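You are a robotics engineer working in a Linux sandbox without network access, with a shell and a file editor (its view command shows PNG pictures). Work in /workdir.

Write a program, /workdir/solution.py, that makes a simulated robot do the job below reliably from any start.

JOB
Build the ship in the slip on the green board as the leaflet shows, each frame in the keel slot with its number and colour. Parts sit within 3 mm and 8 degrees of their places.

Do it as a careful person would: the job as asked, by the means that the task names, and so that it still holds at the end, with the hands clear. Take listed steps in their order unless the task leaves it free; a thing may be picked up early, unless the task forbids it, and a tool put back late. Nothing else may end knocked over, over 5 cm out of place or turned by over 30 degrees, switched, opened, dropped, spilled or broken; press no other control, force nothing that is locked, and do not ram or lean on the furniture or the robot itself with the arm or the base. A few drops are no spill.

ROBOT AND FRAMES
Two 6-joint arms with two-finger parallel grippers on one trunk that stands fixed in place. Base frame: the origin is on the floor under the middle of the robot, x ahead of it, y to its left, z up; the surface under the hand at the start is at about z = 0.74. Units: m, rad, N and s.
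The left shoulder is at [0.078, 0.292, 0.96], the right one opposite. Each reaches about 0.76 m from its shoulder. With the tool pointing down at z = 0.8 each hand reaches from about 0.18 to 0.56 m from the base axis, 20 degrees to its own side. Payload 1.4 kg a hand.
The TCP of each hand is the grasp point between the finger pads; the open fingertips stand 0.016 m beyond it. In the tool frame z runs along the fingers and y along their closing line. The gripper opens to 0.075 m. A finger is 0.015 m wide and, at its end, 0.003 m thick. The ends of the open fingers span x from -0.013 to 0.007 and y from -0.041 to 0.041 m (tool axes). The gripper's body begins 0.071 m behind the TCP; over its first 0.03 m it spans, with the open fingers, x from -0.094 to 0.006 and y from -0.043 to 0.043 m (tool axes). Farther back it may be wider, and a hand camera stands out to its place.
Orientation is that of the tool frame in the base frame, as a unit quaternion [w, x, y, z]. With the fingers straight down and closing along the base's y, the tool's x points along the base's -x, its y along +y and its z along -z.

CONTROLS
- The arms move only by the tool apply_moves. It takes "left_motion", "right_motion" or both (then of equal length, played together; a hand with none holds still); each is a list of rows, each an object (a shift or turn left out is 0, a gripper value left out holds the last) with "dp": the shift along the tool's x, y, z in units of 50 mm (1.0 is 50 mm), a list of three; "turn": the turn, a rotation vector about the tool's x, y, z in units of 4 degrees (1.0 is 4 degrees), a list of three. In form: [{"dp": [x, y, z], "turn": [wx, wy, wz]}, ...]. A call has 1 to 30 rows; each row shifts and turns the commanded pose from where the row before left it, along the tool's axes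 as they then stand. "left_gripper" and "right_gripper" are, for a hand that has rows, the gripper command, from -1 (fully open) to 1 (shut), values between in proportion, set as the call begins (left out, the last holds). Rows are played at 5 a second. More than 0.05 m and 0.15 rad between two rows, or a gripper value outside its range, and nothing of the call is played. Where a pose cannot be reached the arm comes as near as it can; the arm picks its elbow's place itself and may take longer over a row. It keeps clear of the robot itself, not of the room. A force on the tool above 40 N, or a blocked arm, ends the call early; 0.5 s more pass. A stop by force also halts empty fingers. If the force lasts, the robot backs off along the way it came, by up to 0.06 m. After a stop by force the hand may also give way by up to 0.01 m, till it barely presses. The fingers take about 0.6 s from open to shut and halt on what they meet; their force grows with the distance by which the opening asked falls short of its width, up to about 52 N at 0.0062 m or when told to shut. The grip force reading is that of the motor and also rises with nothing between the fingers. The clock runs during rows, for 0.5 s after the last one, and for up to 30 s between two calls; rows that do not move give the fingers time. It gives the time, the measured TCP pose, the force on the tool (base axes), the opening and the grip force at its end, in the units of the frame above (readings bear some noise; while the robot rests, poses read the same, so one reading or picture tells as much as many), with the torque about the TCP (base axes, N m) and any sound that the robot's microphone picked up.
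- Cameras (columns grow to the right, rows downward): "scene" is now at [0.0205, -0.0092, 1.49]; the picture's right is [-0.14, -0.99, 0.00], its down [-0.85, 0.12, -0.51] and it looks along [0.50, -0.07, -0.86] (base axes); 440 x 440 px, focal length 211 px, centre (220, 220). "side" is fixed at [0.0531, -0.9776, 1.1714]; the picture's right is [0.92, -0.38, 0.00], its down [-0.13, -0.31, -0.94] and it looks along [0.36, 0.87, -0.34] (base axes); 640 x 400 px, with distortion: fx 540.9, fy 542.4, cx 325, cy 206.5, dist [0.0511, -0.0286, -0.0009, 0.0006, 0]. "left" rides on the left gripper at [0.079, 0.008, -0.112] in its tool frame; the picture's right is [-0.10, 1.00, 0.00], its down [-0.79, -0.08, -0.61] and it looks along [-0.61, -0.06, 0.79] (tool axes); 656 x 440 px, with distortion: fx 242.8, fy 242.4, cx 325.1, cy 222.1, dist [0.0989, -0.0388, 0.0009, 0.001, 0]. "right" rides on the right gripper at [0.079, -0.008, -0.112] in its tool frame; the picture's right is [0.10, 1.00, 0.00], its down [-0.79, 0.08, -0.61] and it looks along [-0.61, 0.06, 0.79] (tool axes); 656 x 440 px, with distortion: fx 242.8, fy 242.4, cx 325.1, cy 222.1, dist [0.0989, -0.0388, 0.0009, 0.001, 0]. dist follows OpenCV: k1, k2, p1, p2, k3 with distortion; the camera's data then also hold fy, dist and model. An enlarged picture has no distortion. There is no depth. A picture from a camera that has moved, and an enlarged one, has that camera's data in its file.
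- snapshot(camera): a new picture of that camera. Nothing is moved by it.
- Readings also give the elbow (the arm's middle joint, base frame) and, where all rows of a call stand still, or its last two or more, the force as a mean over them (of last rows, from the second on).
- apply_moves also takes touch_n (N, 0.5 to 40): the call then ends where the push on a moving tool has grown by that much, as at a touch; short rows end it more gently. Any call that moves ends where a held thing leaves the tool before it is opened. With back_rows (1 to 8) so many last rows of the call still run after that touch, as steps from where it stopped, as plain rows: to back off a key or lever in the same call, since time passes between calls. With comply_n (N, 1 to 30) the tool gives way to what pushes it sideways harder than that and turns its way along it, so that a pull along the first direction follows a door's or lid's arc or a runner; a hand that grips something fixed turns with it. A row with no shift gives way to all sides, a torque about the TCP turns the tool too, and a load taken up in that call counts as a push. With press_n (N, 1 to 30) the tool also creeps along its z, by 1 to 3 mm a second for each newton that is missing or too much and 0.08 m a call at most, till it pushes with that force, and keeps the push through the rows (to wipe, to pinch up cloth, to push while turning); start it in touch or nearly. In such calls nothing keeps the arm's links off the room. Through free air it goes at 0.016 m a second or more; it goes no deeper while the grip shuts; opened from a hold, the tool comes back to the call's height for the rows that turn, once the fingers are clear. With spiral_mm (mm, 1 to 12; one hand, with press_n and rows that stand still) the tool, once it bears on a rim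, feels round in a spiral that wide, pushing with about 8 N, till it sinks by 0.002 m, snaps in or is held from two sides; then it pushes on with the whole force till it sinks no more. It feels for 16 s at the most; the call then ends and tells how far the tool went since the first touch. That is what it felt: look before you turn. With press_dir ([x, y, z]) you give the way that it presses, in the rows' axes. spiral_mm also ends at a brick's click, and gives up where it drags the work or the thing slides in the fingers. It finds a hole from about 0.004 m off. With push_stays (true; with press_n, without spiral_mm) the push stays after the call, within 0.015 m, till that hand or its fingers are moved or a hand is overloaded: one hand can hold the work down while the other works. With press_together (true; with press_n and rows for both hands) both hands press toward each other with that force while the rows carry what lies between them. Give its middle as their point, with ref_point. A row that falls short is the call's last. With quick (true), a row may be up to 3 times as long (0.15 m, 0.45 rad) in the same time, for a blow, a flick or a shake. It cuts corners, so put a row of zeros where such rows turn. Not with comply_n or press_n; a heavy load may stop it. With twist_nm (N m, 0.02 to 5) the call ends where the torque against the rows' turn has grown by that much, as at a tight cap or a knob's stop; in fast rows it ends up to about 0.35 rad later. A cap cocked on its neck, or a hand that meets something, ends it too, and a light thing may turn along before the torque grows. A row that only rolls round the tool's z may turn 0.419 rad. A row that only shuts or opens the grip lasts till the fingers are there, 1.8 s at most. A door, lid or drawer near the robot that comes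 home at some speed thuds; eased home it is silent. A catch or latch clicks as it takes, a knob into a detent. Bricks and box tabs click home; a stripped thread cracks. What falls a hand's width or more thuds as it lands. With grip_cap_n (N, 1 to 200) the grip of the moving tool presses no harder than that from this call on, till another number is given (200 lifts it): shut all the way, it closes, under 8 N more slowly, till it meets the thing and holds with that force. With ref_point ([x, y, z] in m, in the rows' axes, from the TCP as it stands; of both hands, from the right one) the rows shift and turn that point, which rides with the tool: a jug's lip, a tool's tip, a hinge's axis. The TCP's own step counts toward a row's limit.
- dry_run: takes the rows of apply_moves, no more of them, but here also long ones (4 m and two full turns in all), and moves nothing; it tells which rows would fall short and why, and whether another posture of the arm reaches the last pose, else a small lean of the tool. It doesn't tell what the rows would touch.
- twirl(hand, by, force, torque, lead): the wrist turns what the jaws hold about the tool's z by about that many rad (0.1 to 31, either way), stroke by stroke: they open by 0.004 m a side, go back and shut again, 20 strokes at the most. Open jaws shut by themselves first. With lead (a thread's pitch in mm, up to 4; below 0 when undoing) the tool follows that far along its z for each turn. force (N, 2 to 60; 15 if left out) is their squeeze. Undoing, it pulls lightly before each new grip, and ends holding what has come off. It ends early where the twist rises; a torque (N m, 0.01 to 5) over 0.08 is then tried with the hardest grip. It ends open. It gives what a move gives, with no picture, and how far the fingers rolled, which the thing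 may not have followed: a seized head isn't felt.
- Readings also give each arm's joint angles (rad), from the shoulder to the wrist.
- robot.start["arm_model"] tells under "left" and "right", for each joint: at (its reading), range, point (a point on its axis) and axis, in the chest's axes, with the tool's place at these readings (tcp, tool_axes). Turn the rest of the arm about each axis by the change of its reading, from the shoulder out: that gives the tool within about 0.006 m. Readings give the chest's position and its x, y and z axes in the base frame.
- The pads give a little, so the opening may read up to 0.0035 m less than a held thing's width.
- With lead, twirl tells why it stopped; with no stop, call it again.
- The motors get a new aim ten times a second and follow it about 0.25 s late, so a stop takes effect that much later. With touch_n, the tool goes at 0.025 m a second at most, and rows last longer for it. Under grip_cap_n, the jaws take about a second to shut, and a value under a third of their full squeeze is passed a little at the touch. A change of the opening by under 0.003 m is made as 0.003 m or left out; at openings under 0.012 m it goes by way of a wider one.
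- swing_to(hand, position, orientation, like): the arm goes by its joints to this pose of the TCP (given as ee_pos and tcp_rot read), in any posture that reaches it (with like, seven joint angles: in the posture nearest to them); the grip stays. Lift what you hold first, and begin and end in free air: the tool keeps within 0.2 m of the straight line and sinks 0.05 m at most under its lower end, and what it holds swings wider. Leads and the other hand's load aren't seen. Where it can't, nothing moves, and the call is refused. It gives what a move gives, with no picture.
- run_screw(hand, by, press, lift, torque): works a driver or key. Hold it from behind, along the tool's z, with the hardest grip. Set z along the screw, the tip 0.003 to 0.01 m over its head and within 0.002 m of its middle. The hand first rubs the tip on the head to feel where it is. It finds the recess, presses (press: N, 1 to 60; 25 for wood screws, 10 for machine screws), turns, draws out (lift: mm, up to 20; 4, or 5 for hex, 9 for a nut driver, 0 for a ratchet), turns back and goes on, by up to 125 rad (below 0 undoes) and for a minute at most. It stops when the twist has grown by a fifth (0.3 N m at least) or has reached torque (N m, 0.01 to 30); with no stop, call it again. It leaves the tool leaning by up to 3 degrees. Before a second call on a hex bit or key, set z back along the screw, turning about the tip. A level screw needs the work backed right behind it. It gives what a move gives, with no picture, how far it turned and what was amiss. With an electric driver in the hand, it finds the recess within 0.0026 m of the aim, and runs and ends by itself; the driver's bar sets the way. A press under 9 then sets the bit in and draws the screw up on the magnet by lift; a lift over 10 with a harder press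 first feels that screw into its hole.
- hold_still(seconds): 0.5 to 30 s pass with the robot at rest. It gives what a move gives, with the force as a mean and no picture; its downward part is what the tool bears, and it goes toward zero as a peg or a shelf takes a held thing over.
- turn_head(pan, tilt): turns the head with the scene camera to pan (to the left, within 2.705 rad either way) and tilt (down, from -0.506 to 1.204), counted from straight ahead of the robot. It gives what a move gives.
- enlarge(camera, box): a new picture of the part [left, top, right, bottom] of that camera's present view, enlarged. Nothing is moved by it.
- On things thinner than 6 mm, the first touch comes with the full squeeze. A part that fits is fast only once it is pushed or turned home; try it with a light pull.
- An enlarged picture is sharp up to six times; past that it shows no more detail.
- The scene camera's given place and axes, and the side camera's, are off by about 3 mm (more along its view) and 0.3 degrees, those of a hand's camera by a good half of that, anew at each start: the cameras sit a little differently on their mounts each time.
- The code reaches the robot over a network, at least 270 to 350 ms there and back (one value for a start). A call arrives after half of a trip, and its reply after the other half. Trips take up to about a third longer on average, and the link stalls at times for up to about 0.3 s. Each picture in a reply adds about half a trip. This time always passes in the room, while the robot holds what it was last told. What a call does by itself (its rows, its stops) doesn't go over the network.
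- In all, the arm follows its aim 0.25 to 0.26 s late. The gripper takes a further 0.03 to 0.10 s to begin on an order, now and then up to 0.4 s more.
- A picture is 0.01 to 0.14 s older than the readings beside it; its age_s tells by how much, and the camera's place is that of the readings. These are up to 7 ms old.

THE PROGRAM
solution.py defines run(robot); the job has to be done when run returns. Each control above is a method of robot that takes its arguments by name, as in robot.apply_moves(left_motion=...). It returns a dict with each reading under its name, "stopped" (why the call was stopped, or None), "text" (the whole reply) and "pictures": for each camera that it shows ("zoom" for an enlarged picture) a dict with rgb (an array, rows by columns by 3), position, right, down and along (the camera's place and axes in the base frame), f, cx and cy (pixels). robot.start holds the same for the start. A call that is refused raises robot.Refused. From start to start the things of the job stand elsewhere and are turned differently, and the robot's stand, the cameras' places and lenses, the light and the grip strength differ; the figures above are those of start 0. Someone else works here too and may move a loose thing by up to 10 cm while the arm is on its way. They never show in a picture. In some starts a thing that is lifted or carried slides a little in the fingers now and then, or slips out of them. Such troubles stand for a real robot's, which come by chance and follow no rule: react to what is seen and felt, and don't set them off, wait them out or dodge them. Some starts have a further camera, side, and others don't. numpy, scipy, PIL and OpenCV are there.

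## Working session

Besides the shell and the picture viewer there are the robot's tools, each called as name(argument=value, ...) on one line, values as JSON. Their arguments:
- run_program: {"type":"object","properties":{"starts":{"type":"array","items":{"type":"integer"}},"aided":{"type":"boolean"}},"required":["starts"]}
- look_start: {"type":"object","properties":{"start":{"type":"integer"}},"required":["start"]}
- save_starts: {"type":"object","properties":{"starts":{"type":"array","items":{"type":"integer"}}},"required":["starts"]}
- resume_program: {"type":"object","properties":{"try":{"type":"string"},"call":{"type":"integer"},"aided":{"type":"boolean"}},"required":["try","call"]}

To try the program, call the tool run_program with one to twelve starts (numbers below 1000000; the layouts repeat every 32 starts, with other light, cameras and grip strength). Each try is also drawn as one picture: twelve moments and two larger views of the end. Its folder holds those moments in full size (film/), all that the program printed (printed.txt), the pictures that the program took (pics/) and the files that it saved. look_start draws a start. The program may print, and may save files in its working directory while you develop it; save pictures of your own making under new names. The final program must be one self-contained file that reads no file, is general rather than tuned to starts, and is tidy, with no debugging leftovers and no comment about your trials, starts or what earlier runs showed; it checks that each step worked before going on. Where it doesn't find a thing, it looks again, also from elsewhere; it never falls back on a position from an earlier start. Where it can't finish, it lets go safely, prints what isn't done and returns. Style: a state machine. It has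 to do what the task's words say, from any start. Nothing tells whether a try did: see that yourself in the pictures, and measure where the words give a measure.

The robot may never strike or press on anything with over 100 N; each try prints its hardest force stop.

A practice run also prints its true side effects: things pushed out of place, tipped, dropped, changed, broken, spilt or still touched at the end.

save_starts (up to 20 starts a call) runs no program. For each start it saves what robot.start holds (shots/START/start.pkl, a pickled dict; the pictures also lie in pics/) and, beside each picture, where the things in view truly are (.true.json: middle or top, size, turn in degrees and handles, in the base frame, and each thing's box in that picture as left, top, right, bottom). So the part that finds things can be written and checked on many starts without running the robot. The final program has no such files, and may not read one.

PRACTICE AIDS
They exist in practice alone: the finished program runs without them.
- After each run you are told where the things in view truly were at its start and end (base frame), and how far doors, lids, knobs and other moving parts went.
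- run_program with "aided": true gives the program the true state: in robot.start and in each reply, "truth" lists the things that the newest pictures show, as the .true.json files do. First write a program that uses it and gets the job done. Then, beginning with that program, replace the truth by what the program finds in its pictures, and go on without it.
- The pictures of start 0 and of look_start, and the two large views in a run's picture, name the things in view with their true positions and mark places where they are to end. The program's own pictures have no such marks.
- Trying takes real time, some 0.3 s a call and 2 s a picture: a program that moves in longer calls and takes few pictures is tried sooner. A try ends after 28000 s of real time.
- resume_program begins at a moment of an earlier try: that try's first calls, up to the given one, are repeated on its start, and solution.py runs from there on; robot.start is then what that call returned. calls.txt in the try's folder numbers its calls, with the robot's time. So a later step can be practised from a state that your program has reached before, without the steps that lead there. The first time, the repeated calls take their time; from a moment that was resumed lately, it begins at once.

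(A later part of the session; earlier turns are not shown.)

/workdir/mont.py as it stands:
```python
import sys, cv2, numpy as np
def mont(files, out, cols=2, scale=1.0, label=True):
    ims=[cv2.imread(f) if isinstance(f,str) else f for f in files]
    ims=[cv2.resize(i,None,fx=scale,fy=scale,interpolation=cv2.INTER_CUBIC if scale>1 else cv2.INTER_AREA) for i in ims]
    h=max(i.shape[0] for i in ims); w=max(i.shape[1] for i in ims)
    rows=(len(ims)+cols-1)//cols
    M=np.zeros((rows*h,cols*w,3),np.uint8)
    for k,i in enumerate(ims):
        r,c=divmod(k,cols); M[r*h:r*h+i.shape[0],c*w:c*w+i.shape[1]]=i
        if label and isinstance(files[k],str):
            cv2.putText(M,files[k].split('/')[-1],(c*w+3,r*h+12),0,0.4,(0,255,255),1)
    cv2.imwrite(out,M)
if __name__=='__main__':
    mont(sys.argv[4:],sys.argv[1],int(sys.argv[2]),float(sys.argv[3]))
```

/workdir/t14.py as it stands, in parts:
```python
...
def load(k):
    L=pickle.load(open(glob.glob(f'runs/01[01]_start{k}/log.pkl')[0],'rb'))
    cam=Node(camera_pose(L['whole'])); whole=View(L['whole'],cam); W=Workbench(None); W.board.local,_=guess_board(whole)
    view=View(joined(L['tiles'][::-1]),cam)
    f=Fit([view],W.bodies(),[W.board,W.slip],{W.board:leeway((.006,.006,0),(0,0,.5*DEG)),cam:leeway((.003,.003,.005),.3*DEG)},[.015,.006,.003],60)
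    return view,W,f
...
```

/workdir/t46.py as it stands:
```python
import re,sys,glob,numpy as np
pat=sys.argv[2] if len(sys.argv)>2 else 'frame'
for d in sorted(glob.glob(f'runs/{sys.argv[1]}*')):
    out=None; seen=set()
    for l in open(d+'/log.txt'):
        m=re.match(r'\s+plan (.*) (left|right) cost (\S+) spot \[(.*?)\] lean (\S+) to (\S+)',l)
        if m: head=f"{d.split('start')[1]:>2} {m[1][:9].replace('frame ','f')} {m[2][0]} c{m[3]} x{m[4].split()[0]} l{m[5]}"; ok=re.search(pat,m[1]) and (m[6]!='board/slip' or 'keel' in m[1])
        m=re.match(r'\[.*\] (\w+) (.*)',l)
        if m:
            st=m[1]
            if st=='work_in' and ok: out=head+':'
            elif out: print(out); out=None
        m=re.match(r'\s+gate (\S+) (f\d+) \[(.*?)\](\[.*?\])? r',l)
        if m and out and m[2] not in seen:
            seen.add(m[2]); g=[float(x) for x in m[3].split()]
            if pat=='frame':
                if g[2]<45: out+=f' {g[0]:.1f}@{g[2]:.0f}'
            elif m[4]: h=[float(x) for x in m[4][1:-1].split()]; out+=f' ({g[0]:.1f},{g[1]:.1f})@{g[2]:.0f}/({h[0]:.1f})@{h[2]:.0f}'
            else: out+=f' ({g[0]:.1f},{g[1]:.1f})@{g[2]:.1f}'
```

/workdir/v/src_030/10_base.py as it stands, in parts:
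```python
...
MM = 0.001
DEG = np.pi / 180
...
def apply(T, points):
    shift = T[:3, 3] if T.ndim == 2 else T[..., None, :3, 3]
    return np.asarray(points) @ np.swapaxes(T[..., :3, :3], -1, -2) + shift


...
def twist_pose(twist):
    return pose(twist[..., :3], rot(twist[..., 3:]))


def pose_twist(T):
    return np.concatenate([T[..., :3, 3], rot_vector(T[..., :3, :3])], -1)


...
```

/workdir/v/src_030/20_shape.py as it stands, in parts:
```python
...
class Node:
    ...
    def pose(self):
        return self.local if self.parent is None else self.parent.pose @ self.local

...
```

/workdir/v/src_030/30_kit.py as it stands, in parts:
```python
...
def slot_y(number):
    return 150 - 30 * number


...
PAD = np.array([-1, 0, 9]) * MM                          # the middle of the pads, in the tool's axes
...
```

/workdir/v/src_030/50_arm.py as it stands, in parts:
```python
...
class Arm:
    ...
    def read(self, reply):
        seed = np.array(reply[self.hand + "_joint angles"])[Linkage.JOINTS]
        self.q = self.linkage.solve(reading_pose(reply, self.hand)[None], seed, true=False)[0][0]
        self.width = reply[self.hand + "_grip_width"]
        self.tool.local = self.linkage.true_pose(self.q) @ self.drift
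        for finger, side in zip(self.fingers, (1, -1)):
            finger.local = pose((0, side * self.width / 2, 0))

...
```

```bash
cd /workdir && cat >> dev.py <<'EOF'
def states(run):
    out=[]
    with open(f'/workdir/runs/{run}/states.pkl','rb') as f:
        while True:
            try: out.append(pickle.load(f))
            except EOFError: return out
def spose(S,name):
    T,parent=S['nodes'][name]
    return T if parent is None else spose(S,parent)@T
EOF
cat > t47.py <<'EOF'
from dev import *
import re
np.set_printoptions(precision=1)
rows=[]
for d in sorted(glob.glob(f'runs/{sys.argv[1]}*')):
    run=d[5:]; S=states(run); log=open(d+'/log.txt').read()
    for i,s in enumerate(S):
        if s['state']=='grasp' and 'frame' in s['part'] and s['plan'][4][0]=='keel' and [x['state'] for x in S[i+1:i+7]]==['carry','line_up','work_in','release','check','choose']:
            n=s['part']; hand=s['arm']
            seg=log.split(f"[{s['calls']} t=")[1].split('] carry')[0]
            sh=[np.array(re.findall(r'-?\d+\.\d*',l.split(n)[1].split(' ',2)[2]),float)*np.repeat([MM,DEG],3) for l in seg.split('\n') if re.match(r'\s+f\d+',l)]
            A1=S[i+1]['anchor']; c=[A1@inv(twist_pose(x)) for x in sh[1:]]
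            G=s['plan'][2]; A0=min(c,key=lambda A:norm((A@G)[:3,3]))
            true=inv(spose(S[i+4],hand))@spose(S[i+4],'keel')@pose((0,slot_y(int(n[-1]))*MM,.0157))
            e=lambda A:pose_twist(inv(true)@A)[[0,2,4]]/(MM,MM,DEG)
            r=np.r_[e(A0),e(A1),e(S[i+2]['anchor']),e(S[i+3]['nodes'][n][0]),e(S[i+4]['nodes'][n][0])]; rows.append(np.r_[apply(G,PAD)[0]/MM,r])
            if np.abs(r[::3]).max()>1.8: print(run[9:],n[-1],hand[0],round(rows[-1][0]),round(np.degrees(np.arcsin(-G[2,0]))),*r.reshape(5,3),S[i+4]['calls']-S[i+3]['calls'])
R=np.array(rows)
for sel in (R[:,0]<0,R[:,0]>0): print(sel.sum(),'median',*np.median(R[sel,1:],0).reshape(5,3),'\n  mad',*(1.48*np.median(abs(R[sel,1:]-np.median(R[sel,1:],0)),0)).reshape(5,3))
EOF
python3 t47.py 030
```

```text
11 7 l -20 56 [-1.3 -0.4  1.9] [-0.6  0.   0.9] [-2.9 -0.8  4.8] [-2.6 -0.8  4.4] [-1.3  0.3 -0.3] 68
11 9 r -17 49 [ 2.5 11.  -4.4] [ 2.3 11.4 -4.2] [ 3.6 10.6 -1.7] [ 3.5 10.6 -1.6] [ 3.5 10.4 -1.6] 10
12 5 r 23 21 [ 1.7 -0.6 -3.4] [ 1.9 -0.7 -3.3] [-3.9  2.2 -1.2] [-3.8  2.1 -1.2] [-4.3  2.7  0.6] 62
12 8 r -20 35 [ 0.3 -0.3 -0.7] [-0.5  0.5 -0.5] [-2.6  2.1 -1.5] [-2.7  1.9 -1.4] [-3.4  1.2 -0.3] 34
13 8 l -23 49 [ 0.8  0.3 -0.7] [ 1.1  0.4 -0.6] [ 1.9  0.3 -0.8] [ 1.9  0.4 -0.7] [ 2.   0.1 -1. ] 16
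13 9 l -17 56 [-2.7 -0.6  1.1] [-3.5 -0.9  1.9] [-1.   0.3 -0.4] [-0.9  0.2 -0.6] [-1.1  0.1 -0.4] 12
14 9 l -17 49 [-3.6 -0.2  1.3] [-1.5  0.1 -0.1] [-1.2 -0.3  0. ] [-1.1  0.1 -0.1] [-0.8  0.3 -0.4] 18
3 7 l -20 56 [ 0.1  0.7 -0.4] [ 0.2  1.1 -0.8] [-1.4  0.1  0.5] [-0.3  1.  -0.6] [-2.5 -0.4  1.4] 10
5 6 r -20 49 [-1.1  0.2 -0. ] [-0.8  0.2 -0.1] [-2.4 -0.8  1.1] [-1.5 -0.2  0.3] [-1.2  0.1  0. ] 6
5 9 r -17 42 [ 2.1  3.5 -4.2] [ 2.5  3.2 -3.7] [ 0.4 -0.2 -0.4] [ 0.3 -0.2 -0.3] [ 0.2 -0.1 -0.1] 6
8 2 l -20 28 [-2.2  0.8  2.3] [-1.4  0.6  1.1] [-1.4  0.5  1.3] [-1.4  0.4  1.3] [-1.3  0.6  1.1] 10
8 5 r 23 21 [-0.1  0.5 -1.5] [-0.2  0.8 -1. ] [-2.1  1.8 -0.3] [-2.3  1.8 -0.2] [-2.2  1.9 -0.1] 26
8 7 r 23 28 [-0.3  0.8 -1. ] [-0.2  0.6 -1. ] [-0.7  0.8 -0.8] [-0.3  0.7 -1. ] [-3.6  2.9 -0.8] 10
9 1 l 23 21 [-2.8  2.8  3.4] [-3.2  2.9  3.6] [-1.4  1.  -0. ] [-1.3  1.  -0.1] [-1.2  1.  -0.1] 6
9 7 r 20 21 [ 2.  -0.  -2.1] [-0.8  0.8 -0.8] [-0.2  0.5 -1.1] [-0.3  0.5 -1. ] [-0.3  0.6 -1. ] 6
95 median [-0.4  0.2 -0.2] [-0.6  0.4 -0.3] [-0.6  0.4 -0.3] [-0.6  0.4 -0.3] [-0.7  0.3 -0.3] 
  mad [0.6 0.3 0.8] [0.5 0.3 0.7] [0.6 0.2 0.6] [0.6 0.2 0.8] [0.6 0.2 0.6]
13 median [-0.3  0.4 -0.8] [-0.2  0.5 -0.7] [-0.9  1.  -0.5] [-1.3  1.  -0.4] [-1.2  1.  -0.3] 
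  mad [0.6 0.6 1.1] [0.5 0.2 0.4] [0.6 0.5 0.5] [1.3 0.7 0.6] [1.1 0.7 0.3]
```

```bash
cd /workdir && f(){ ./lg $1 | sed -n "/^\[$2 /,\$p" | grep -v "gate" | head -$3 | sed 's/ tool[^|]*//; s/| cam[^|]*//; s/| keel[^|]*//' | cut -c1-100; }; f 030_start12 197 14; f 030_start12 355 14; f 030_start8 222 14; f 030_start8 292 19
```

```text
[197 t=429 real=649 cpu=67] approach frame 5
 f081 v2| frame 5 0.84/103 [-0. 0.2 -0.][0.3 0. -0.]
[200 t=436 real=656 cpu=69] grasp frame 5
 f082 v1| frame 5 0.73/94 [0.2 -0.3 -0.][-0.3 -0.2 -0.]
 f083 v1| frame 5 0.74/80 [0.2 -0.2 -0.2][0.1 0. 0.2]
 f084 v1| frame 5 0.75/82 [0.1 -0.2 -0.1][0.1 0.1 0.2]
[206 t=453 real=673 cpu=70] carry frame 5
 f085 v2| frame 5 0.59/74 [-0.9 0.3 0.6][0.4 0.3 -0.1]
 f086 v1| frame 5 0.71/72 [-5.6 -1.1 3.3][-0.9 2.1 -0.2]
[209 t=458 real=684 cpu=72] line_up frame 5
 f087 v1| frame 5 0.57/70 [0.2 -0.1 -0.1][-0.1 -0.1 0.2]
 f088 v1| frame 5 0.61/72 [-0.2 -0.1 0.1][-0.1 0.1 0.2]
 f089 v1| frame 5 0.56/70 [0.1 -0.1 -0.1][-0.1 0. 0.2]
[215 t=476 real=709 cpu=74] work_in frame 5
[355 t=816 real=1295 cpu=114] approach frame 8
 f156 v2| frame 8 0.82/93 [-0.2 0.1 0.1][0. 0.5 0.1]
[358 t=822 real=1306 cpu=115] grasp frame 8
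 f157 v1| frame 8 0.87/73 [0. -0.1 0.][-0. -0.1 -0.]
 f158 v1| frame 8 0.80/43 [0. -0.1 0.6][0.2 0.1 0.2]
 f159 v1| frame 8 0.82/46 [-0.8 -0.1 0.8][0.2 0.2 0.3]
[363 t=835 real=1319 cpu=116] carry frame 8
 f160 v2| frame 8 0.76/42 [0. -0. -0.1][-0. 0.1 0.]
 f161 v1| frame 8 0.82/40 [-2. -0.4 1.6][-0.1 -1. -0.2]
[366 t=841 real=1333 cpu=118] line_up frame 8
 f162 v1| frame 8 0.66/43 [-0.4 0. 0.1][-0. 0.8 0.1]
 f163 v1| frame 8 0.69/41 [-0.1 -0. -0.2][-0. 0.1 0.1]
[370 t=854 real=1350 cpu=120] work_in frame 8
 f164 v1| frame 8 0.72/34 [-0.1 -0. -0.2][-0. 0.1 0.]
[222 t=505 real=769 cpu=73] approach frame 5
 f096 v2| frame 5 0.69/103 [-0. -0. -0.][-0. 0. -0.1]
[225 t=511 real=777 cpu=74] grasp frame 5
 f097 v1| frame 5 0.64/98 [-0. -0.1 0.][-0.1 -0. -0.]
 f098 v1| frame 5 0.67/86 [-0.1 0.1 0.3][0. 0.5 0.]
 f099 v1| frame 5 0.64/86 [0. 0.3 0.1][0.1 0.6 0.1]
[230 t=524 real=791 cpu=75] carry frame 5
 f100 v2| frame 5 0.66/66 [-1.9 0. 1.][0.3 0.7 0.]
 f101 v1| frame 5 0.61/72 [-2.6 0.1 1.5][0.4 1. 0.2]
[233 t=530 real=803 cpu=77] line_up frame 5
 f102 v1| frame 5 0.60/69 [-0.2 0. 0.1][0. 0.1 0.]
[235 t=537 real=811 cpu=78] work_in frame 5
 f103 v1| frame 5 0.59/71 [-0.2 -0.1 0.1][-0.1 0.1 0.1]
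 f104 v1| frame 5 0.59/76 [-0.1 -0.2 0.1][-0.2 0. 0.1]
[292 t=666 real=1024 cpu=93] choose frame 6
 plan frame 7 right cost 5.6 spot [23. 0. 40.] lean 28 to keel [0. -60. 15.7]
[292 t=666 real=1025 cpu=93] approach frame 7
 f130 v2| frame 7 0.63/94 [0.3 -0.9 -0.][-0.9 -0.2 -0.5]
[295 t=671 real=1032 cpu=95] grasp frame 7
 f131 v1| frame 7 0.61/105 [0.1 0.4 -0.][0.6 -0.3 0.4]
 f132 v1| frame 7 0.63/80 [0.1 0.2 -0.2][0. 0. 0.2]
 f133 v1| frame 7 0.65/83 [0.1 0.2 -0.2][0. -0. 0.2]
[300 t=684 real=1047 cpu=96] carry frame 7
 f134 v2| frame 7 0.56/67 [-0.5 -0.1 0.3][0. 0.1 -0.]
 f135 v1| frame 7 0.60/67 [-6.2 -0.5 3.5][0.1 1.1 0.5]
[303 t=690 real=1060 cpu=98] line_up frame 7
 f136 v1| frame 7 0.53/66 [0.3 0.1 -0.1][0. -0.2 0.1]
 f137 v1| frame 7 0.58/67 [0.4 0. -0.1][-0. -0.2 0.1]
[307 t=704 real=1080 cpu=100] work_in frame 7
 f138 v1| frame 7 0.55/60 [-0.1 0.1 0.][0. 0. 0.]
 f139 v1| frame 7 0.47/56 [0.1 0.1 0.][0. -0.1 -0.1]
 f140 v1| frame 7 0.61/61 [-2.8 -1.2 1.9][-1.1 0.2 0.]
 f141 v1| frame 7 0.53/77 [-0. 0.2 0.3][0.2 -0.2 -0.]
```

```bash
cd /workdir && python3 mont.py v/o.png 3 1.0 runs/030_start12/f084.jpg runs/030_start12/f085.jpg runs/030_start12/f086.jpg runs/030_start12/f159.jpg runs/030_start12/f160.jpg runs/030_start12/f161.jpg
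```

```text
(no output)
```

View /workdir/v/o.png

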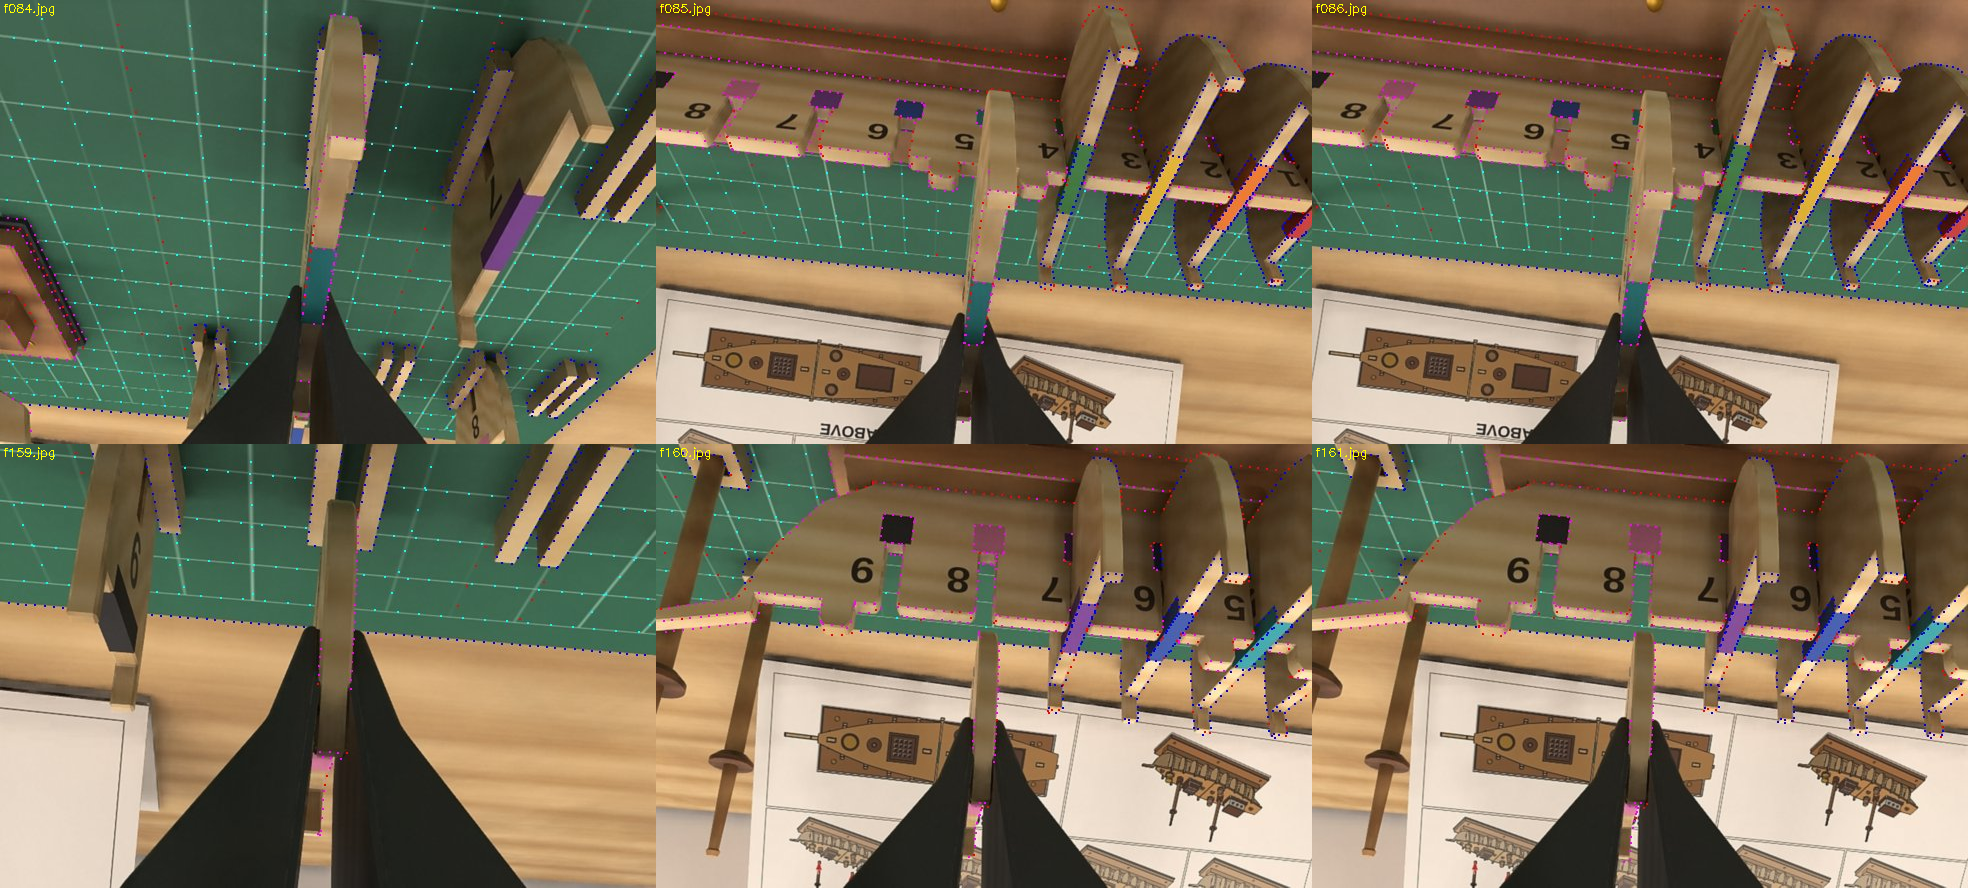

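```bash
cd /workdir && python3 t46.py 030 'keel|deck$' | sort -k2,2 -s | cut -c1-420; python3 t46.py 030 'house|grat|cask|caps|mast' | sort -k2,3 -s | cut -c1-200
```

```text
10 aft deck r c7.2 x0. l28: (-0.9,-0.9)@9/(-0.6)@17 (-0.8,-0.9)@9/(-1.4)@19 (0.1,-0.0)@4/(0.0)@13 (0.1,0.0)@5/(0.0)@9 (0.0,0.1)@5/(-0.0)@9 (-0.2,-0.1)@2/(-0.0)@4 (-0.3,-0.1)@0/(-0.7)@2
11 aft deck r c4.0 x0. l14: (-1.5,-0.5)@9/(-1.9)@16 (-1.4,-0.5)@9/(-1.8)@19 (-2.2,-0.0)@9/(-1.5)@15 (-0.9,-0.2)@9/(0.0)@14 (-0.9,-0.2)@9/(-0.6)@18 (-0.4,0.1)@1/(-0.5)@10 (-0.0,-0.2)@2/(0.0)@6 (-0.1,-0.2)@0/(-0.5)@2
12 aft deck r c1.9 x0. l7: (-1.8,-0.9)@12/(-1.5)@21 (-1.3,0.4)@9/(0.5)@14 (-1.3,0.8)@9/(-1.5)@16 (1.2,0.3)@9/(1.5)@14 (0.2,-0.3)@6/(-0.5)@14 (-0.4,0.2)@0/(-0.8)@1
14 aft deck r c4.7 x0. l28: (-1.4,-1.1)@10/(-1.3)@17 (-1.0,-0.7)@9/(-1.1)@18 (0.8,-0.8)@9/(1.0)@18 (-0.0,-0.1)@1/(0.2)@10 (-0.1,0.1)@5/(0.6)@10 (-0.1,0.2)@5/(0.6)@10 (0.1,0.3)@0/(-0.4)@3 (0.0,0.3)@0/(-0.3)@2 (0.0,0.3)@0/(-0.3)@3 (-0.0,0.2)@0/(-0.2)@3
15 aft deck r c5.9 x0. l28: (-0.8,-1.0)@8/(-0.6)@17 (-0.4,-0.4)@4/(-0.1)@13 (-0.2,0.2)@1/(-0.6)@2 (-0.4,0.3)@1/(-0.1)@0
 2 aft deck r c4.8 x0. l28: (-1.1,-1.2)@12/(-1.0)@20 (-0.0,-0.5)@6/(-0.2)@15 (-0.0,-0.1)@1/(-0.2)@5 (-0.3,-0.1)@0/(-0.0)@2
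 3 aft deck r c4.2 x0. l28: (0.4,-1.1)@13/(-0.3)@22 (0.6,-0.9)@10/(-4.5)@15 (-0.4,1.6)@9/(0.3)@17 (1.7,-0.8)@10/(2.0)@19 (-0.4,-0.2)@5/(-0.0)@14 (-0.4,-0.1)@5/(-0.1)@10 (-0.4,-0.1)@6/(-0.2)@10 (-0.5,-0.1)@1/(-0.6)@5 (-0.5,-0.2)@0/(-0.6)@2 (-0.5,-0.2)@0/(-0.7)@2 (-0.4,-0.2)@0/(-0.8)@3
 5 aft deck r c1.9 x0. l7: (-0.2,-0.4)@14/(0.2)@22 (0.1,-0.2)@5/(0.4)@14 (0.3,-0.2)@4/(0.1)@10 (0.1,-0.2)@4/(0.2)@10 (0.0,-0.1)@1/(-0.8)@4 (0.2,0.1)@0/(-0.2)@1
 7 aft deck r c1.9 x0. l7: (-0.7,-0.3)@13/(-0.3)@22 (-0.6,0.0)@2/(-0.9)@11 (-0.5,-0.1)@1/(-0.1)@5 (-0.5,-0.1)@0/(-0.3)@2 (-0.5,-0.1)@0/(-0.3)@2
 8 aft deck r c2.2 x0. l-0: (-1.3,-0.2)@11/(-1.3)@19 (-0.5,0.4)@4/(-0.6)@13 (-0.3,0.4)@1/(-0.7)@5 (-0.3,0.4)@1/(-0.6)@3 (-0.3,0.4)@1/(-0.7)@2 (-0.1,0.3)@1/(-0.4)@1
 9 aft deck r c1.9 x0. l7: (-2.0,-0.3)@12/(-2.2)@20 (0.0,0.1)@4/(-0.3)@12 (-0.2,0.0)@1/(-0.0)@5 (-0.1,-0.0)@1/(0.0)@3 (-0.1,-0.0)@0/(0.0)@2 (-0.2,-0.0)@0/(0.0)@0
10 fore deck r c3.1 x0. l7: (-0.7,-0.0)@12/(-0.5)@20 (-0.8,-0.4)@9/(3.0)@13 (2.9,-0.6)@9/(2.0)@15 (-1.8,-0.3)@9/(-0.8)@11 (0.4,-0.8)@9/(0.0)@14 (0.5,-0.9)@9/(0.1)@13 (0.3,-0.4)@9/(-0.1)@16 (0.3,-0.4)@9/(-0.4)@15 (1.1,-0.9)@9/(0.2)@16 (-0.6,0.0)@9/(-0.2)@17 (-0.7,-0.1)@9/(-1.0)@17 (-0.9,0.7)@9/(-0.4)@18 (-0.7,0.5)@9/(-0.8)@18 (-1.2,1.5)@9/(-1.1)@17 (-1.9,0.2)@9/(-1.5)@17 (-0.4,-2.1)@8/(-1.0)@16 (1.5,-0.0)@9/(1.8)@16 (
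11 fore deck r c2.1 x0. l7: (-1.3,0.4)@12/(-1.5)@21 (1.3,0.6)@9/(-1.7)@12 (1.4,-0.3)@9/(2.4)@15 (-1.2,1.0)@9/(-1.4)@14 (0.5,-0.1)@9/(0.6)@13 (0.6,-0.0)@9/(1.0)@12 (-1.5,1.8)@9/(-1.8)@16 (-0.5,-0.4)@2/(-0.0)@10 (0.1,-0.2)@5/(0.5)@9 (0.0,-0.3)@5/(0.4)@9 (0.1,0.1)@5/(-0.1)@9 (-0.1,0.0)@6/(-0.2)@9 (-0.2,-0.3)@-0/(-0.2)@0
12 fore deck r c1.9 x0. l7: (-1.3,-0.5)@13/(-0.6)@21 (-0.9,0.1)@4/(-0.9)@12 (-0.8,-0.2)@1/(-0.4)@4 (-0.8,-0.2)@1/(-0.3)@1
14 fore deck r c4.0 x0. l14: (-1.0,-0.9)@11/(-0.4)@20 (-0.3,0.3)@3/(1.7)@12 (-0.1,-0.2)@4/(2.0)@10 (-0.3,-0.2)@0/(-0.3)@4 (-0.3,-0.4)@-0/(-0.2)@1
15 fore deck r c1.9 x0. l7: (-0.9,0.4)@13/(-1.7)@21 (0.7,0.7)@9/(-1.5)@16 (0.9,-1.7)@9/(0.7)@16 (-0.2,-0.2)@4/(0.6)@13 (0.1,-0.2)@3/(0.2)@9 (0.2,-0.1)@3/(0.3)@9 (-0.6,-0.3)@1/(-0.8)@3 (-0.0,-0.3)@0/(-0.7)@0
 2 fore deck r c2.9 x0. l-7: (-1.3,-0.6)@12/(-1.4)@20 (-1.0,-0.8)@9/(-1.7)@17 (1.6,0.9)@9/(1.3)@14 (0.8,-2.3)@9/(0.8)@16 (-1.4,2.3)@9/(-1.2)@16 (0.6,1.1)@9/(1.1)@11 (1.4,-1.2)@9/(2.0)@13 (-2.1,-0.0)@9/(-2.3)@14 (-0.7,-0.6)@9/(0.1)@13 (0.1,-0.4)@2/(-0.5)@9 (-0.5,0.1)@0/(-0.1)@2
 3 fore deck r c3.1 x0. l14: (-1.1,0.0)@13/(0.0)@22 (-1.3,-0.8)@9/(3.5)@15 (-1.5,-0.2)@9/(-1.3)@16 (1.1,-0.8)@9/(-0.2)@18 (-0.7,-0.6)@9/(0.2)@16 (-0.6,-0.7)@9/(-0.2)@16 (0.3,0.1)@9/(0.8)@17 (0.3,0.0)@9/(0.5)@18 (0.2,-0.0)@3/(-0.0)@12 (0.1,-0.2)@1/(-0.4)@5 (0.2,-0.2)@0/(-0.7)@3 (0.2,-0.4)@0/(-0.5)@1
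 5 fore deck r c1.9 x0. l7: (-1.4,-1.1)@11/(-1.0)@19 (-1.3,-1.2)@9/(-0.8)@15 (0.3,0.3)@2/(-0.5)@10 (0.0,-0.3)@1/(0.0)@4 (0.3,0.2)@0/(-0.3)@0
 7 fore deck r c2.6 x0. l7: (-0.6,-0.2)@14/(-0.7)@22 (-0.6,0.2)@10/(-4.0)@13 (1.4,-0.4)@10/(0.9)@15 (-0.1,-0.1)@5/(1.0)@12 (-0.2,-0.0)@2/(1.2)@10 (-0.3,0.3)@0/(-0.7)@2
 8 fore deck r c2.1 x0. l-0: (-1.0,-0.3)@12/(-0.4)@21 (-1.2,0.3)@2/(-1.0)@11 (-1.0,0.0)@1/(-0.7)@3 (-0.9,-0.0)@1/(-0.4)@2
 9 fore deck r c1.9 x0. l7: (0.1,-0.3)@12/(-0.3)@21 (1.0,-1.0)@9/(-2.5)@13 (-0.0,0.1)@3/(1.2)@12 (0.2,0.0)@1/(1.0)@9 (0.2,0.0)@2/(0.9)@9 (-0.6,-0.2)@0/(-0.7)@3 (-0.5,-0.2)@0/(-0.5)@0
10 keel l c1.5 x0. l14: (-1.7,0.7)@18/(-1.3)@30 (0.0,0.1)@10/(0.2)@23 (-0.0,0.0)@1/(-0.6)@6 (-0.2,0.3)@1/(-0.7)@1
11 keel r c1.8 x0. l14: (-1.5,-1.0)@19/(-0.9)@31 (-2.0,-1.4)@14/(-1.1)@24 (-0.1,0.0)@8/(-0.8)@22 (0.0,0.0)@2/(0.1)@9 (-0.2,-0.1)@0/(-0.3)@5 (-0.0,-0.1)@0/(-0.2)@3 (-0.1,-0.2)@0/(-0.2)@3 (-0.1,-0.5)@0/(-0.1)@0
12 keel r c1.3 x0. l7: (-1.9,-0.5)@20/(-1.9)@32 (-0.3,-0.2)@8/(-0.7)@21 (-0.2,0.0)@0/(-0.0)@8 (-0.3,-0.3)@0/(-0.1)@3 (-0.3,-0.3)@0/(-0.0)@2
13 keel r c3.0 x0. l28: (-1.6,-0.7)@20/(-1.4)@33 (-0.9,0.1)@6/(-0.7)@20 (-0.8,-0.1)@3/(-0.9)@9 (-0.5,0.0)@0/(-0.8)@6 (-0.5,-0.0)@0/(-0.7)@3 (-0.4,-0.1)@0/(-0.6)@3 (-0.5,-0.2)@0/(-0.7)@3
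14 keel l c4.2 x0. l35: (-0.0,0.7)@19/(-0.1)@31 (-0.3,0.1)@8/(-0.4)@21 (-0.3,0.2)@2/(0.1)@7 (-0.2,0.3)@1/(-0.3)@4 (-0.6,0.4)@1/(-0.5)@3 (-0.1,0.5)@1/(-0.2)@4
15 keel r c1.3 x0. l7: (-1.5,-0.0)@17/(-1.2)@30 (-0.1,-0.1)@8/(-0.5)@21 (-0.4,-0.2)@1/(-0.0)@7 (-0.2,-0.3)@0/(-0.2)@3 (-0.2,-0.3)@0/(-0.1)@2
 2 keel r c2.8 x0. l21: (-0.9,-0.5)@19/(-1.1)@32 (-0.2,0.0)@7/(-0.6)@21 (-0.2,-0.0)@2/(-0.5)@8 (-0.0,-0.2)@0/(-0.3)@4 (0.1,-0.2)@0/(-0.2)@4 (0.2,-0.5)@0/(-0.1)@2
 3 keel r c2.5 x0. l21: (0.0,-0.0)@21/(-0.0)@34 (-0.5,0.0)@6/(-0.8)@19 (-0.4,-0.1)@3/(-0.5)@9 (-0.2,-0.3)@0/(-0.2)@2 (-0.2,-0.4)@0/(-0.2)@2
 5 keel r c1.3 x0. l7: (-0.3,-0.5)@20/(-0.1)@33 (-0.1,-0.4)@12/(0.3)@25 (-0.3,-0.0)@5/(-0.2)@19 (-0.0,-0.3)@1/(-0.5)@8 (-0.1,-0.4)@0/(-0.2)@2
 7 keel r c3.1 x0. l7: (-1.1,0.1)@19/(-0.3)@33 (-0.0,0.1)@6/(0.2)@21 (-0.1,-0.1)@1/(-0.2)@7 (-0.4,-0.3)@0/(-0.0)@3 (-0.3,-0.3)@0/(0.1)@1
 8 keel r c1.3 x0. l7: (-1.4,-0.6)@20/(-0.8)@32 (-0.2,0.1)@5/(-0.3)@19 (-0.3,0.1)@0/(-0.1)@7 (0.1,-0.3)@0/(-0.1)@3 (-0.0,-0.5)@0/(-0.2)@2 (0.0,-0.4)@0/(-0.1)@0
 9 keel r c1.3 x0. l7: (-1.2,0.5)@20/(-1.3)@33 (0.1,-0.5)@10/(0.4)@22 (-0.1,0.1)@2/(-0.1)@6 (-0.1,-0.3)@0/(-0.0)@2
11 aft mast r c2.7 x0. l28: (-0.1,-0.4)@14.5 (0.3,-0.2)@7.0 (-0.0,-0.0)@0.3
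12 aft mast r c1.3 x0. l14: (-1.6,0.1)@17.8 (-2.7,-0.3)@15.8 (1.5,-0.7)@15.7 (0.3,-0.2)@6.5 (0.4,0.1)@-0.2
14 aft mast r c3.9 x0. l42: (-0.6,-0.3)@18.2 (0.1,-0.2)@6.8 (0.1,0.0)@-0.0
15 aft mast r c2.1 x0. l28: (-0.6,-1.7)@16.2 (0.3,0.0)@9.2 (-0.2,0.1)@0.1
 3 aft mast r c2.9 x0. l35: (-2.0,-0.5)@16.1 (1.1,0.6)@6.8 (0.8,0.4)@0.0
 5 aft mast r c1.6 x0. l21: (0.0,-0.5)@18.2 (0.2,-0.4)@9.2 (0.3,-0.4)@0.5
 7 aft mast r c1.3 x0. l14: (-1.6,-0.3)@16.7 (0.3,-0.3)@8.1 (0.0,-0.2)@-0.6
 9 aft mast r c1.3 x0. l14: (-0.9,0.1)@19.6 (-0.0,-0.1)@9.9 (-0.6,-0.5)@0.3
11 capstan r c4.8 x0. l14: (-1.0,-0.3)@7.4 (-0.3,-0.6)@0.8
12 capstan r c3.5 x0. l-0: (-0.9,-0.3)@8.7 (-0.1,-0.2)@0.4
14 capstan r c5.0 x0. l14: (-1.2,0.4)@5.1 (-0.5,0.2)@0.4
15 capstan r c2.8 x0. l-0: (-0.5,0.1)@9.7 (-1.2,1.2)@5.1 (0.2,-0.5)@0.2
 3 capstan r c4.2 x0. l-0: (-0.2,0.5)@9.7 (-0.5,-0.3)@0.8
 5 capstan r c4.5 x0. l-0: (-1.4,0.2)@7.6 (-0.3,0.0)@0.7
 7 capstan r c5.9 x-0. l-7: (-0.5,-1.0)@8.4 (-0.2,-0.1)@0.3
 9 capstan r c2.8 x0. l-0: (-0.6,0.9)@7.3 (-0.2,0.1)@0.2
10 deckhouse l c8.8 x0. l49: (-0.4,0.2)@13.4 (-0.3,0.0)@3.2 (-0.4,-0.2)@0.0
14 deckhouse l c3.4 x0. l21: (-1.9,0.4)@9.5 (-1.6,0.3)@9.5 (0.1,0.5)@5.0 (0.2,0.4)@0.4
11 deckhouse r c5.2 x0. l28: (-1.6,-0.6)@13.2 (-0.6,-0.3)@4.9 (-0.5,-0.2)@0.4
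12 deckhouse r c2.3 x0. l7: (-1.0,0.3)@9.5 (-0.5,0.1)@4.6 (-0.5,-0.3)@0.1
15 deckhouse r c4.3 x0. l21: (-1.3,-0.9)@11.9 (-0.1,-0.4)@5.9 (0.1,-0.3)@0.4
 2 deckhouse r c5.7 x0. l35: (-1.5,-0.5)@11.2 (0.1,-0.4)@6.2 (-0.6,-0.3)@0.2
 3 deckhouse r c5.4 x0. l35: (-0.5,-0.4)@8.6 (-1.0,-0.2)@5.0 (-0.2,-0.2)@0.6
 5 deckhouse r c2.5 x0. l14: (-1.5,0.4)@12.9 (-0.2,-0.3)@3.9 (-0.1,-0.1)@0.6
 7 deckhouse r c4.3 x0. l-7: (-0.9,-0.4)@12.3 (0.1,0.1)@4.7 (-0.2,-0.4)@0.2
 8 deckhouse r c2.9 x-0. l21: (-2.0,-1.0)@9.9 (0.2,-0.2)@5.8 (0.1,-0.3)@-0.0
 8 deckhouse r c2.6 x0. l7: (0.2,0.3)@0.5
 9 deckhouse r c4.5 x0. l-0: (-1.5,-1.1)@11.1 (-0.5,-0.3)@2.2 (-0.5,-0.3)@0.6
11 far cask r c4.7 x0. l21: (-1.0,-0.3)@6.2 (0.1,0.2)@0.1
12 far cask r c3.3 x-0. l7: (-0.8,0.3)@7.7 (-0.2,-0.5)@1.8 (-0.1,-0.2)@0.1
14 far cask l c6.6 x0. l28: (-1.5,0.7)@6.5 (0.7,0.4)@2.6 (0.5,0.2)@-0.1
15 far cask r c4.7 x0. l14: (-0.5,0.2)@9.4 (0.3,0.0)@-0.1
 2 far cask r c4.9 x0. l28: (-1.4,-0.2)@6.9 (0.6,0.4)@5.3 (0.3,-0.1)@0.0
 3 far cask r c5.6 x0. l28: (-1.6,-0.8)@8.0 (0.7,-0.4)@2.0 (0.8,-0.2)@0.1
 5 far cask r c5.6 x0. l35: (-1.0,0.3)@10.9 (-0.4,-0.1)@0.1
 7 far cask r c4.1 x0. l7: (-0.6,0.2)@8.8 (-0.1,0.3)@0.4
 9 far cask r c4.1 x-0. l7: (-0.7,-0.3)@8.9 (-0.3,-0.1)@-0.2
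11 fore mast r c2.1 x0. l28: (-1.9,0.1)@19.3 (0.6,0.3)@9.8 (1.3,0.0)@-1.4
12 fore mast r c1.3 x0. l7: (-1.4,-0.6)@17.2 (-1.7,-0.6)@15.9 (0.5,-0.2)@9.6 (0.6,-0.2)@-0.2
14 fore mast r c2.5 x0. l28: (-1.1,-0.4)@17.1 (-0.4,-0.6)@9.1 (-0.1,-0.4)@0.2
15 fore mast r c1.6 x0. l21: (-0.1,-0.8)@17.4 (-1.2,-1.0)@15.3 (1.0,0.0)@10.2 (0.2,-0.2)@0.2
 3 fore mast r c2.4 x0. l28: (-2.2,-0.2)@16.2 (-0.1,-0.0)@8.1 (-0.1,0.1)@-0.0
 5 fore mast r c1.6 x0. l21: (-1.1,-0.3)@16.7 (-2.3,-0.5)@16.1 (1.3,-0.7)@15.8 (0.1,-0.4)@8.7 (-0.0,-0.2)@0.0
 7 fore mast r c1.3 x0. l7: (-1.6,-0.6)@18.4 (0.6,-0.2)@11.0 (0.5,-0.1)@-0.5
 7 fore mast r c2.0 x0. l7: (1.4,0.4)@0.1
 9 fore mast r c1.4 x0. l14: (-1.6,-1.8)@19.7 (-0.9,-1.7)@16.0 (1.8,1.1)@15.9 (-2.4,2.3)@16.0 (-0.3,1.3)@15.9 (0.4,-0.4)@10.6 (0.1,-0.2)@-0.1
10 grating r c6.9 x0. l-14: (-0.7,-0.8)@12.1 (-0.3,-0.2)@5.8 (0.3,-0.4)@0.2
11 grating r c4.2 x0. l7: (-1.5,-1.5)@10.0 (-1.3,-1.2)@9.4 (-1.5,-1.8)@10.8 (-1.3,2.0)@9.6 (1.8,-0.4)@8.2 (-2.4,0.1)@9.0 (1.6,0.2)@9.0 (-1.9,-0.3)@9.1 (1.5,-0.0)@8.6 (-3.9,-0.7)@8.8 (0.4,-0.2)@3.2 (0.
12 grating r c4.1 x0. l-7: (-1.2,-0.4)@14.6 (-0.2,-0.3)@1.4 (-0.2,-0.3)@0.2
14 grating r c8.5 x0. l21: (-1.9,-1.6)@9.9 (0.8,-0.2)@8.3 (-0.1,-0.4)@1.3 (0.0,-0.3)@0.1
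15 grating r c4.9 x0. l-7: (-1.4,-0.6)@12.6 (-0.2,-0.6)@4.5 (-0.2,-0.5)@0.2
 2 grating r c4.8 x0. l-7: (-1.9,0.1)@12.1 (0.4,0.2)@6.4 (-0.3,0.3)@0.9
 3 grating r c4.3 x0. l-7: (-1.3,-0.6)@12.6 (-0.3,0.2)@4.3 (-0.3,0.4)@1.1 (-0.2,0.4)@1.1 (-0.2,0.4)@1.0
 5 grating r c3.8 x0. l7: (-1.6,-1.0)@12.0 (-2.5,-1.1)@9.3 (0.6,-0.3)@3.0 (0.2,-0.1)@-0.1
 7 grating r c7.1 x0. l-28: (-0.2,-0.3)@14.1 (0.4,-1.4)@9.0 (-0.2,-0.4)@4.6 (-0.1,-0.2)@-0.1
 8 grating r c3.8 x0. l7: (-1.2,0.8)@12.2 (-0.2,-0.2)@2.8 (-0.2,-0.2)@0.1
 9 grating r c3.8 x0. l7: (-1.4,-0.1)@11.5 (-0.1,-0.2)@4.1 (-0.1,-0.3)@-0.0
11 near cask r c9.2 x0. l42: (-0.1,-0.1)@10.5 (0.1,-0.5)@1.5 (0.4,-0.2)@0.2
12 near cask r c6.3 x-0. l14: (-0.1,0.0)@8.5 (-0.1,-0.4)@0.6
14 near cask l c5.4 x0. l21: (-0.7,0.9)@8.7 (0.6,1.2)@4.6 (0.2,-0.7)@1.2 (0.2,-0.4)@-0.4
15 near cask r c4.1 x0. l7: (-1.0,-0.5)@6.3 (-0.1,-0.1)@0.4
 3 near cask l c10.2 x0. l42: (-0.7,-0.1)@10.4 (-0.2,-0.2)@1.4 (0.5,-0.7)@-0.1
 5 near cask l c6.3 x0. l35: (-0.8,-0.2)@9.0 (0.2,0.2)@-0.0
 7 near cask r c4.1 x-0. l14: (-0.3,-0.7)@8.9 (0.1,-0.4)@1.1 (-0.0,-0.3)@0.0
 9 near cask r c4.1 x0. l7: (-1.5,-0.5)@7.9 (-0.3,-0.5)@0.4
```

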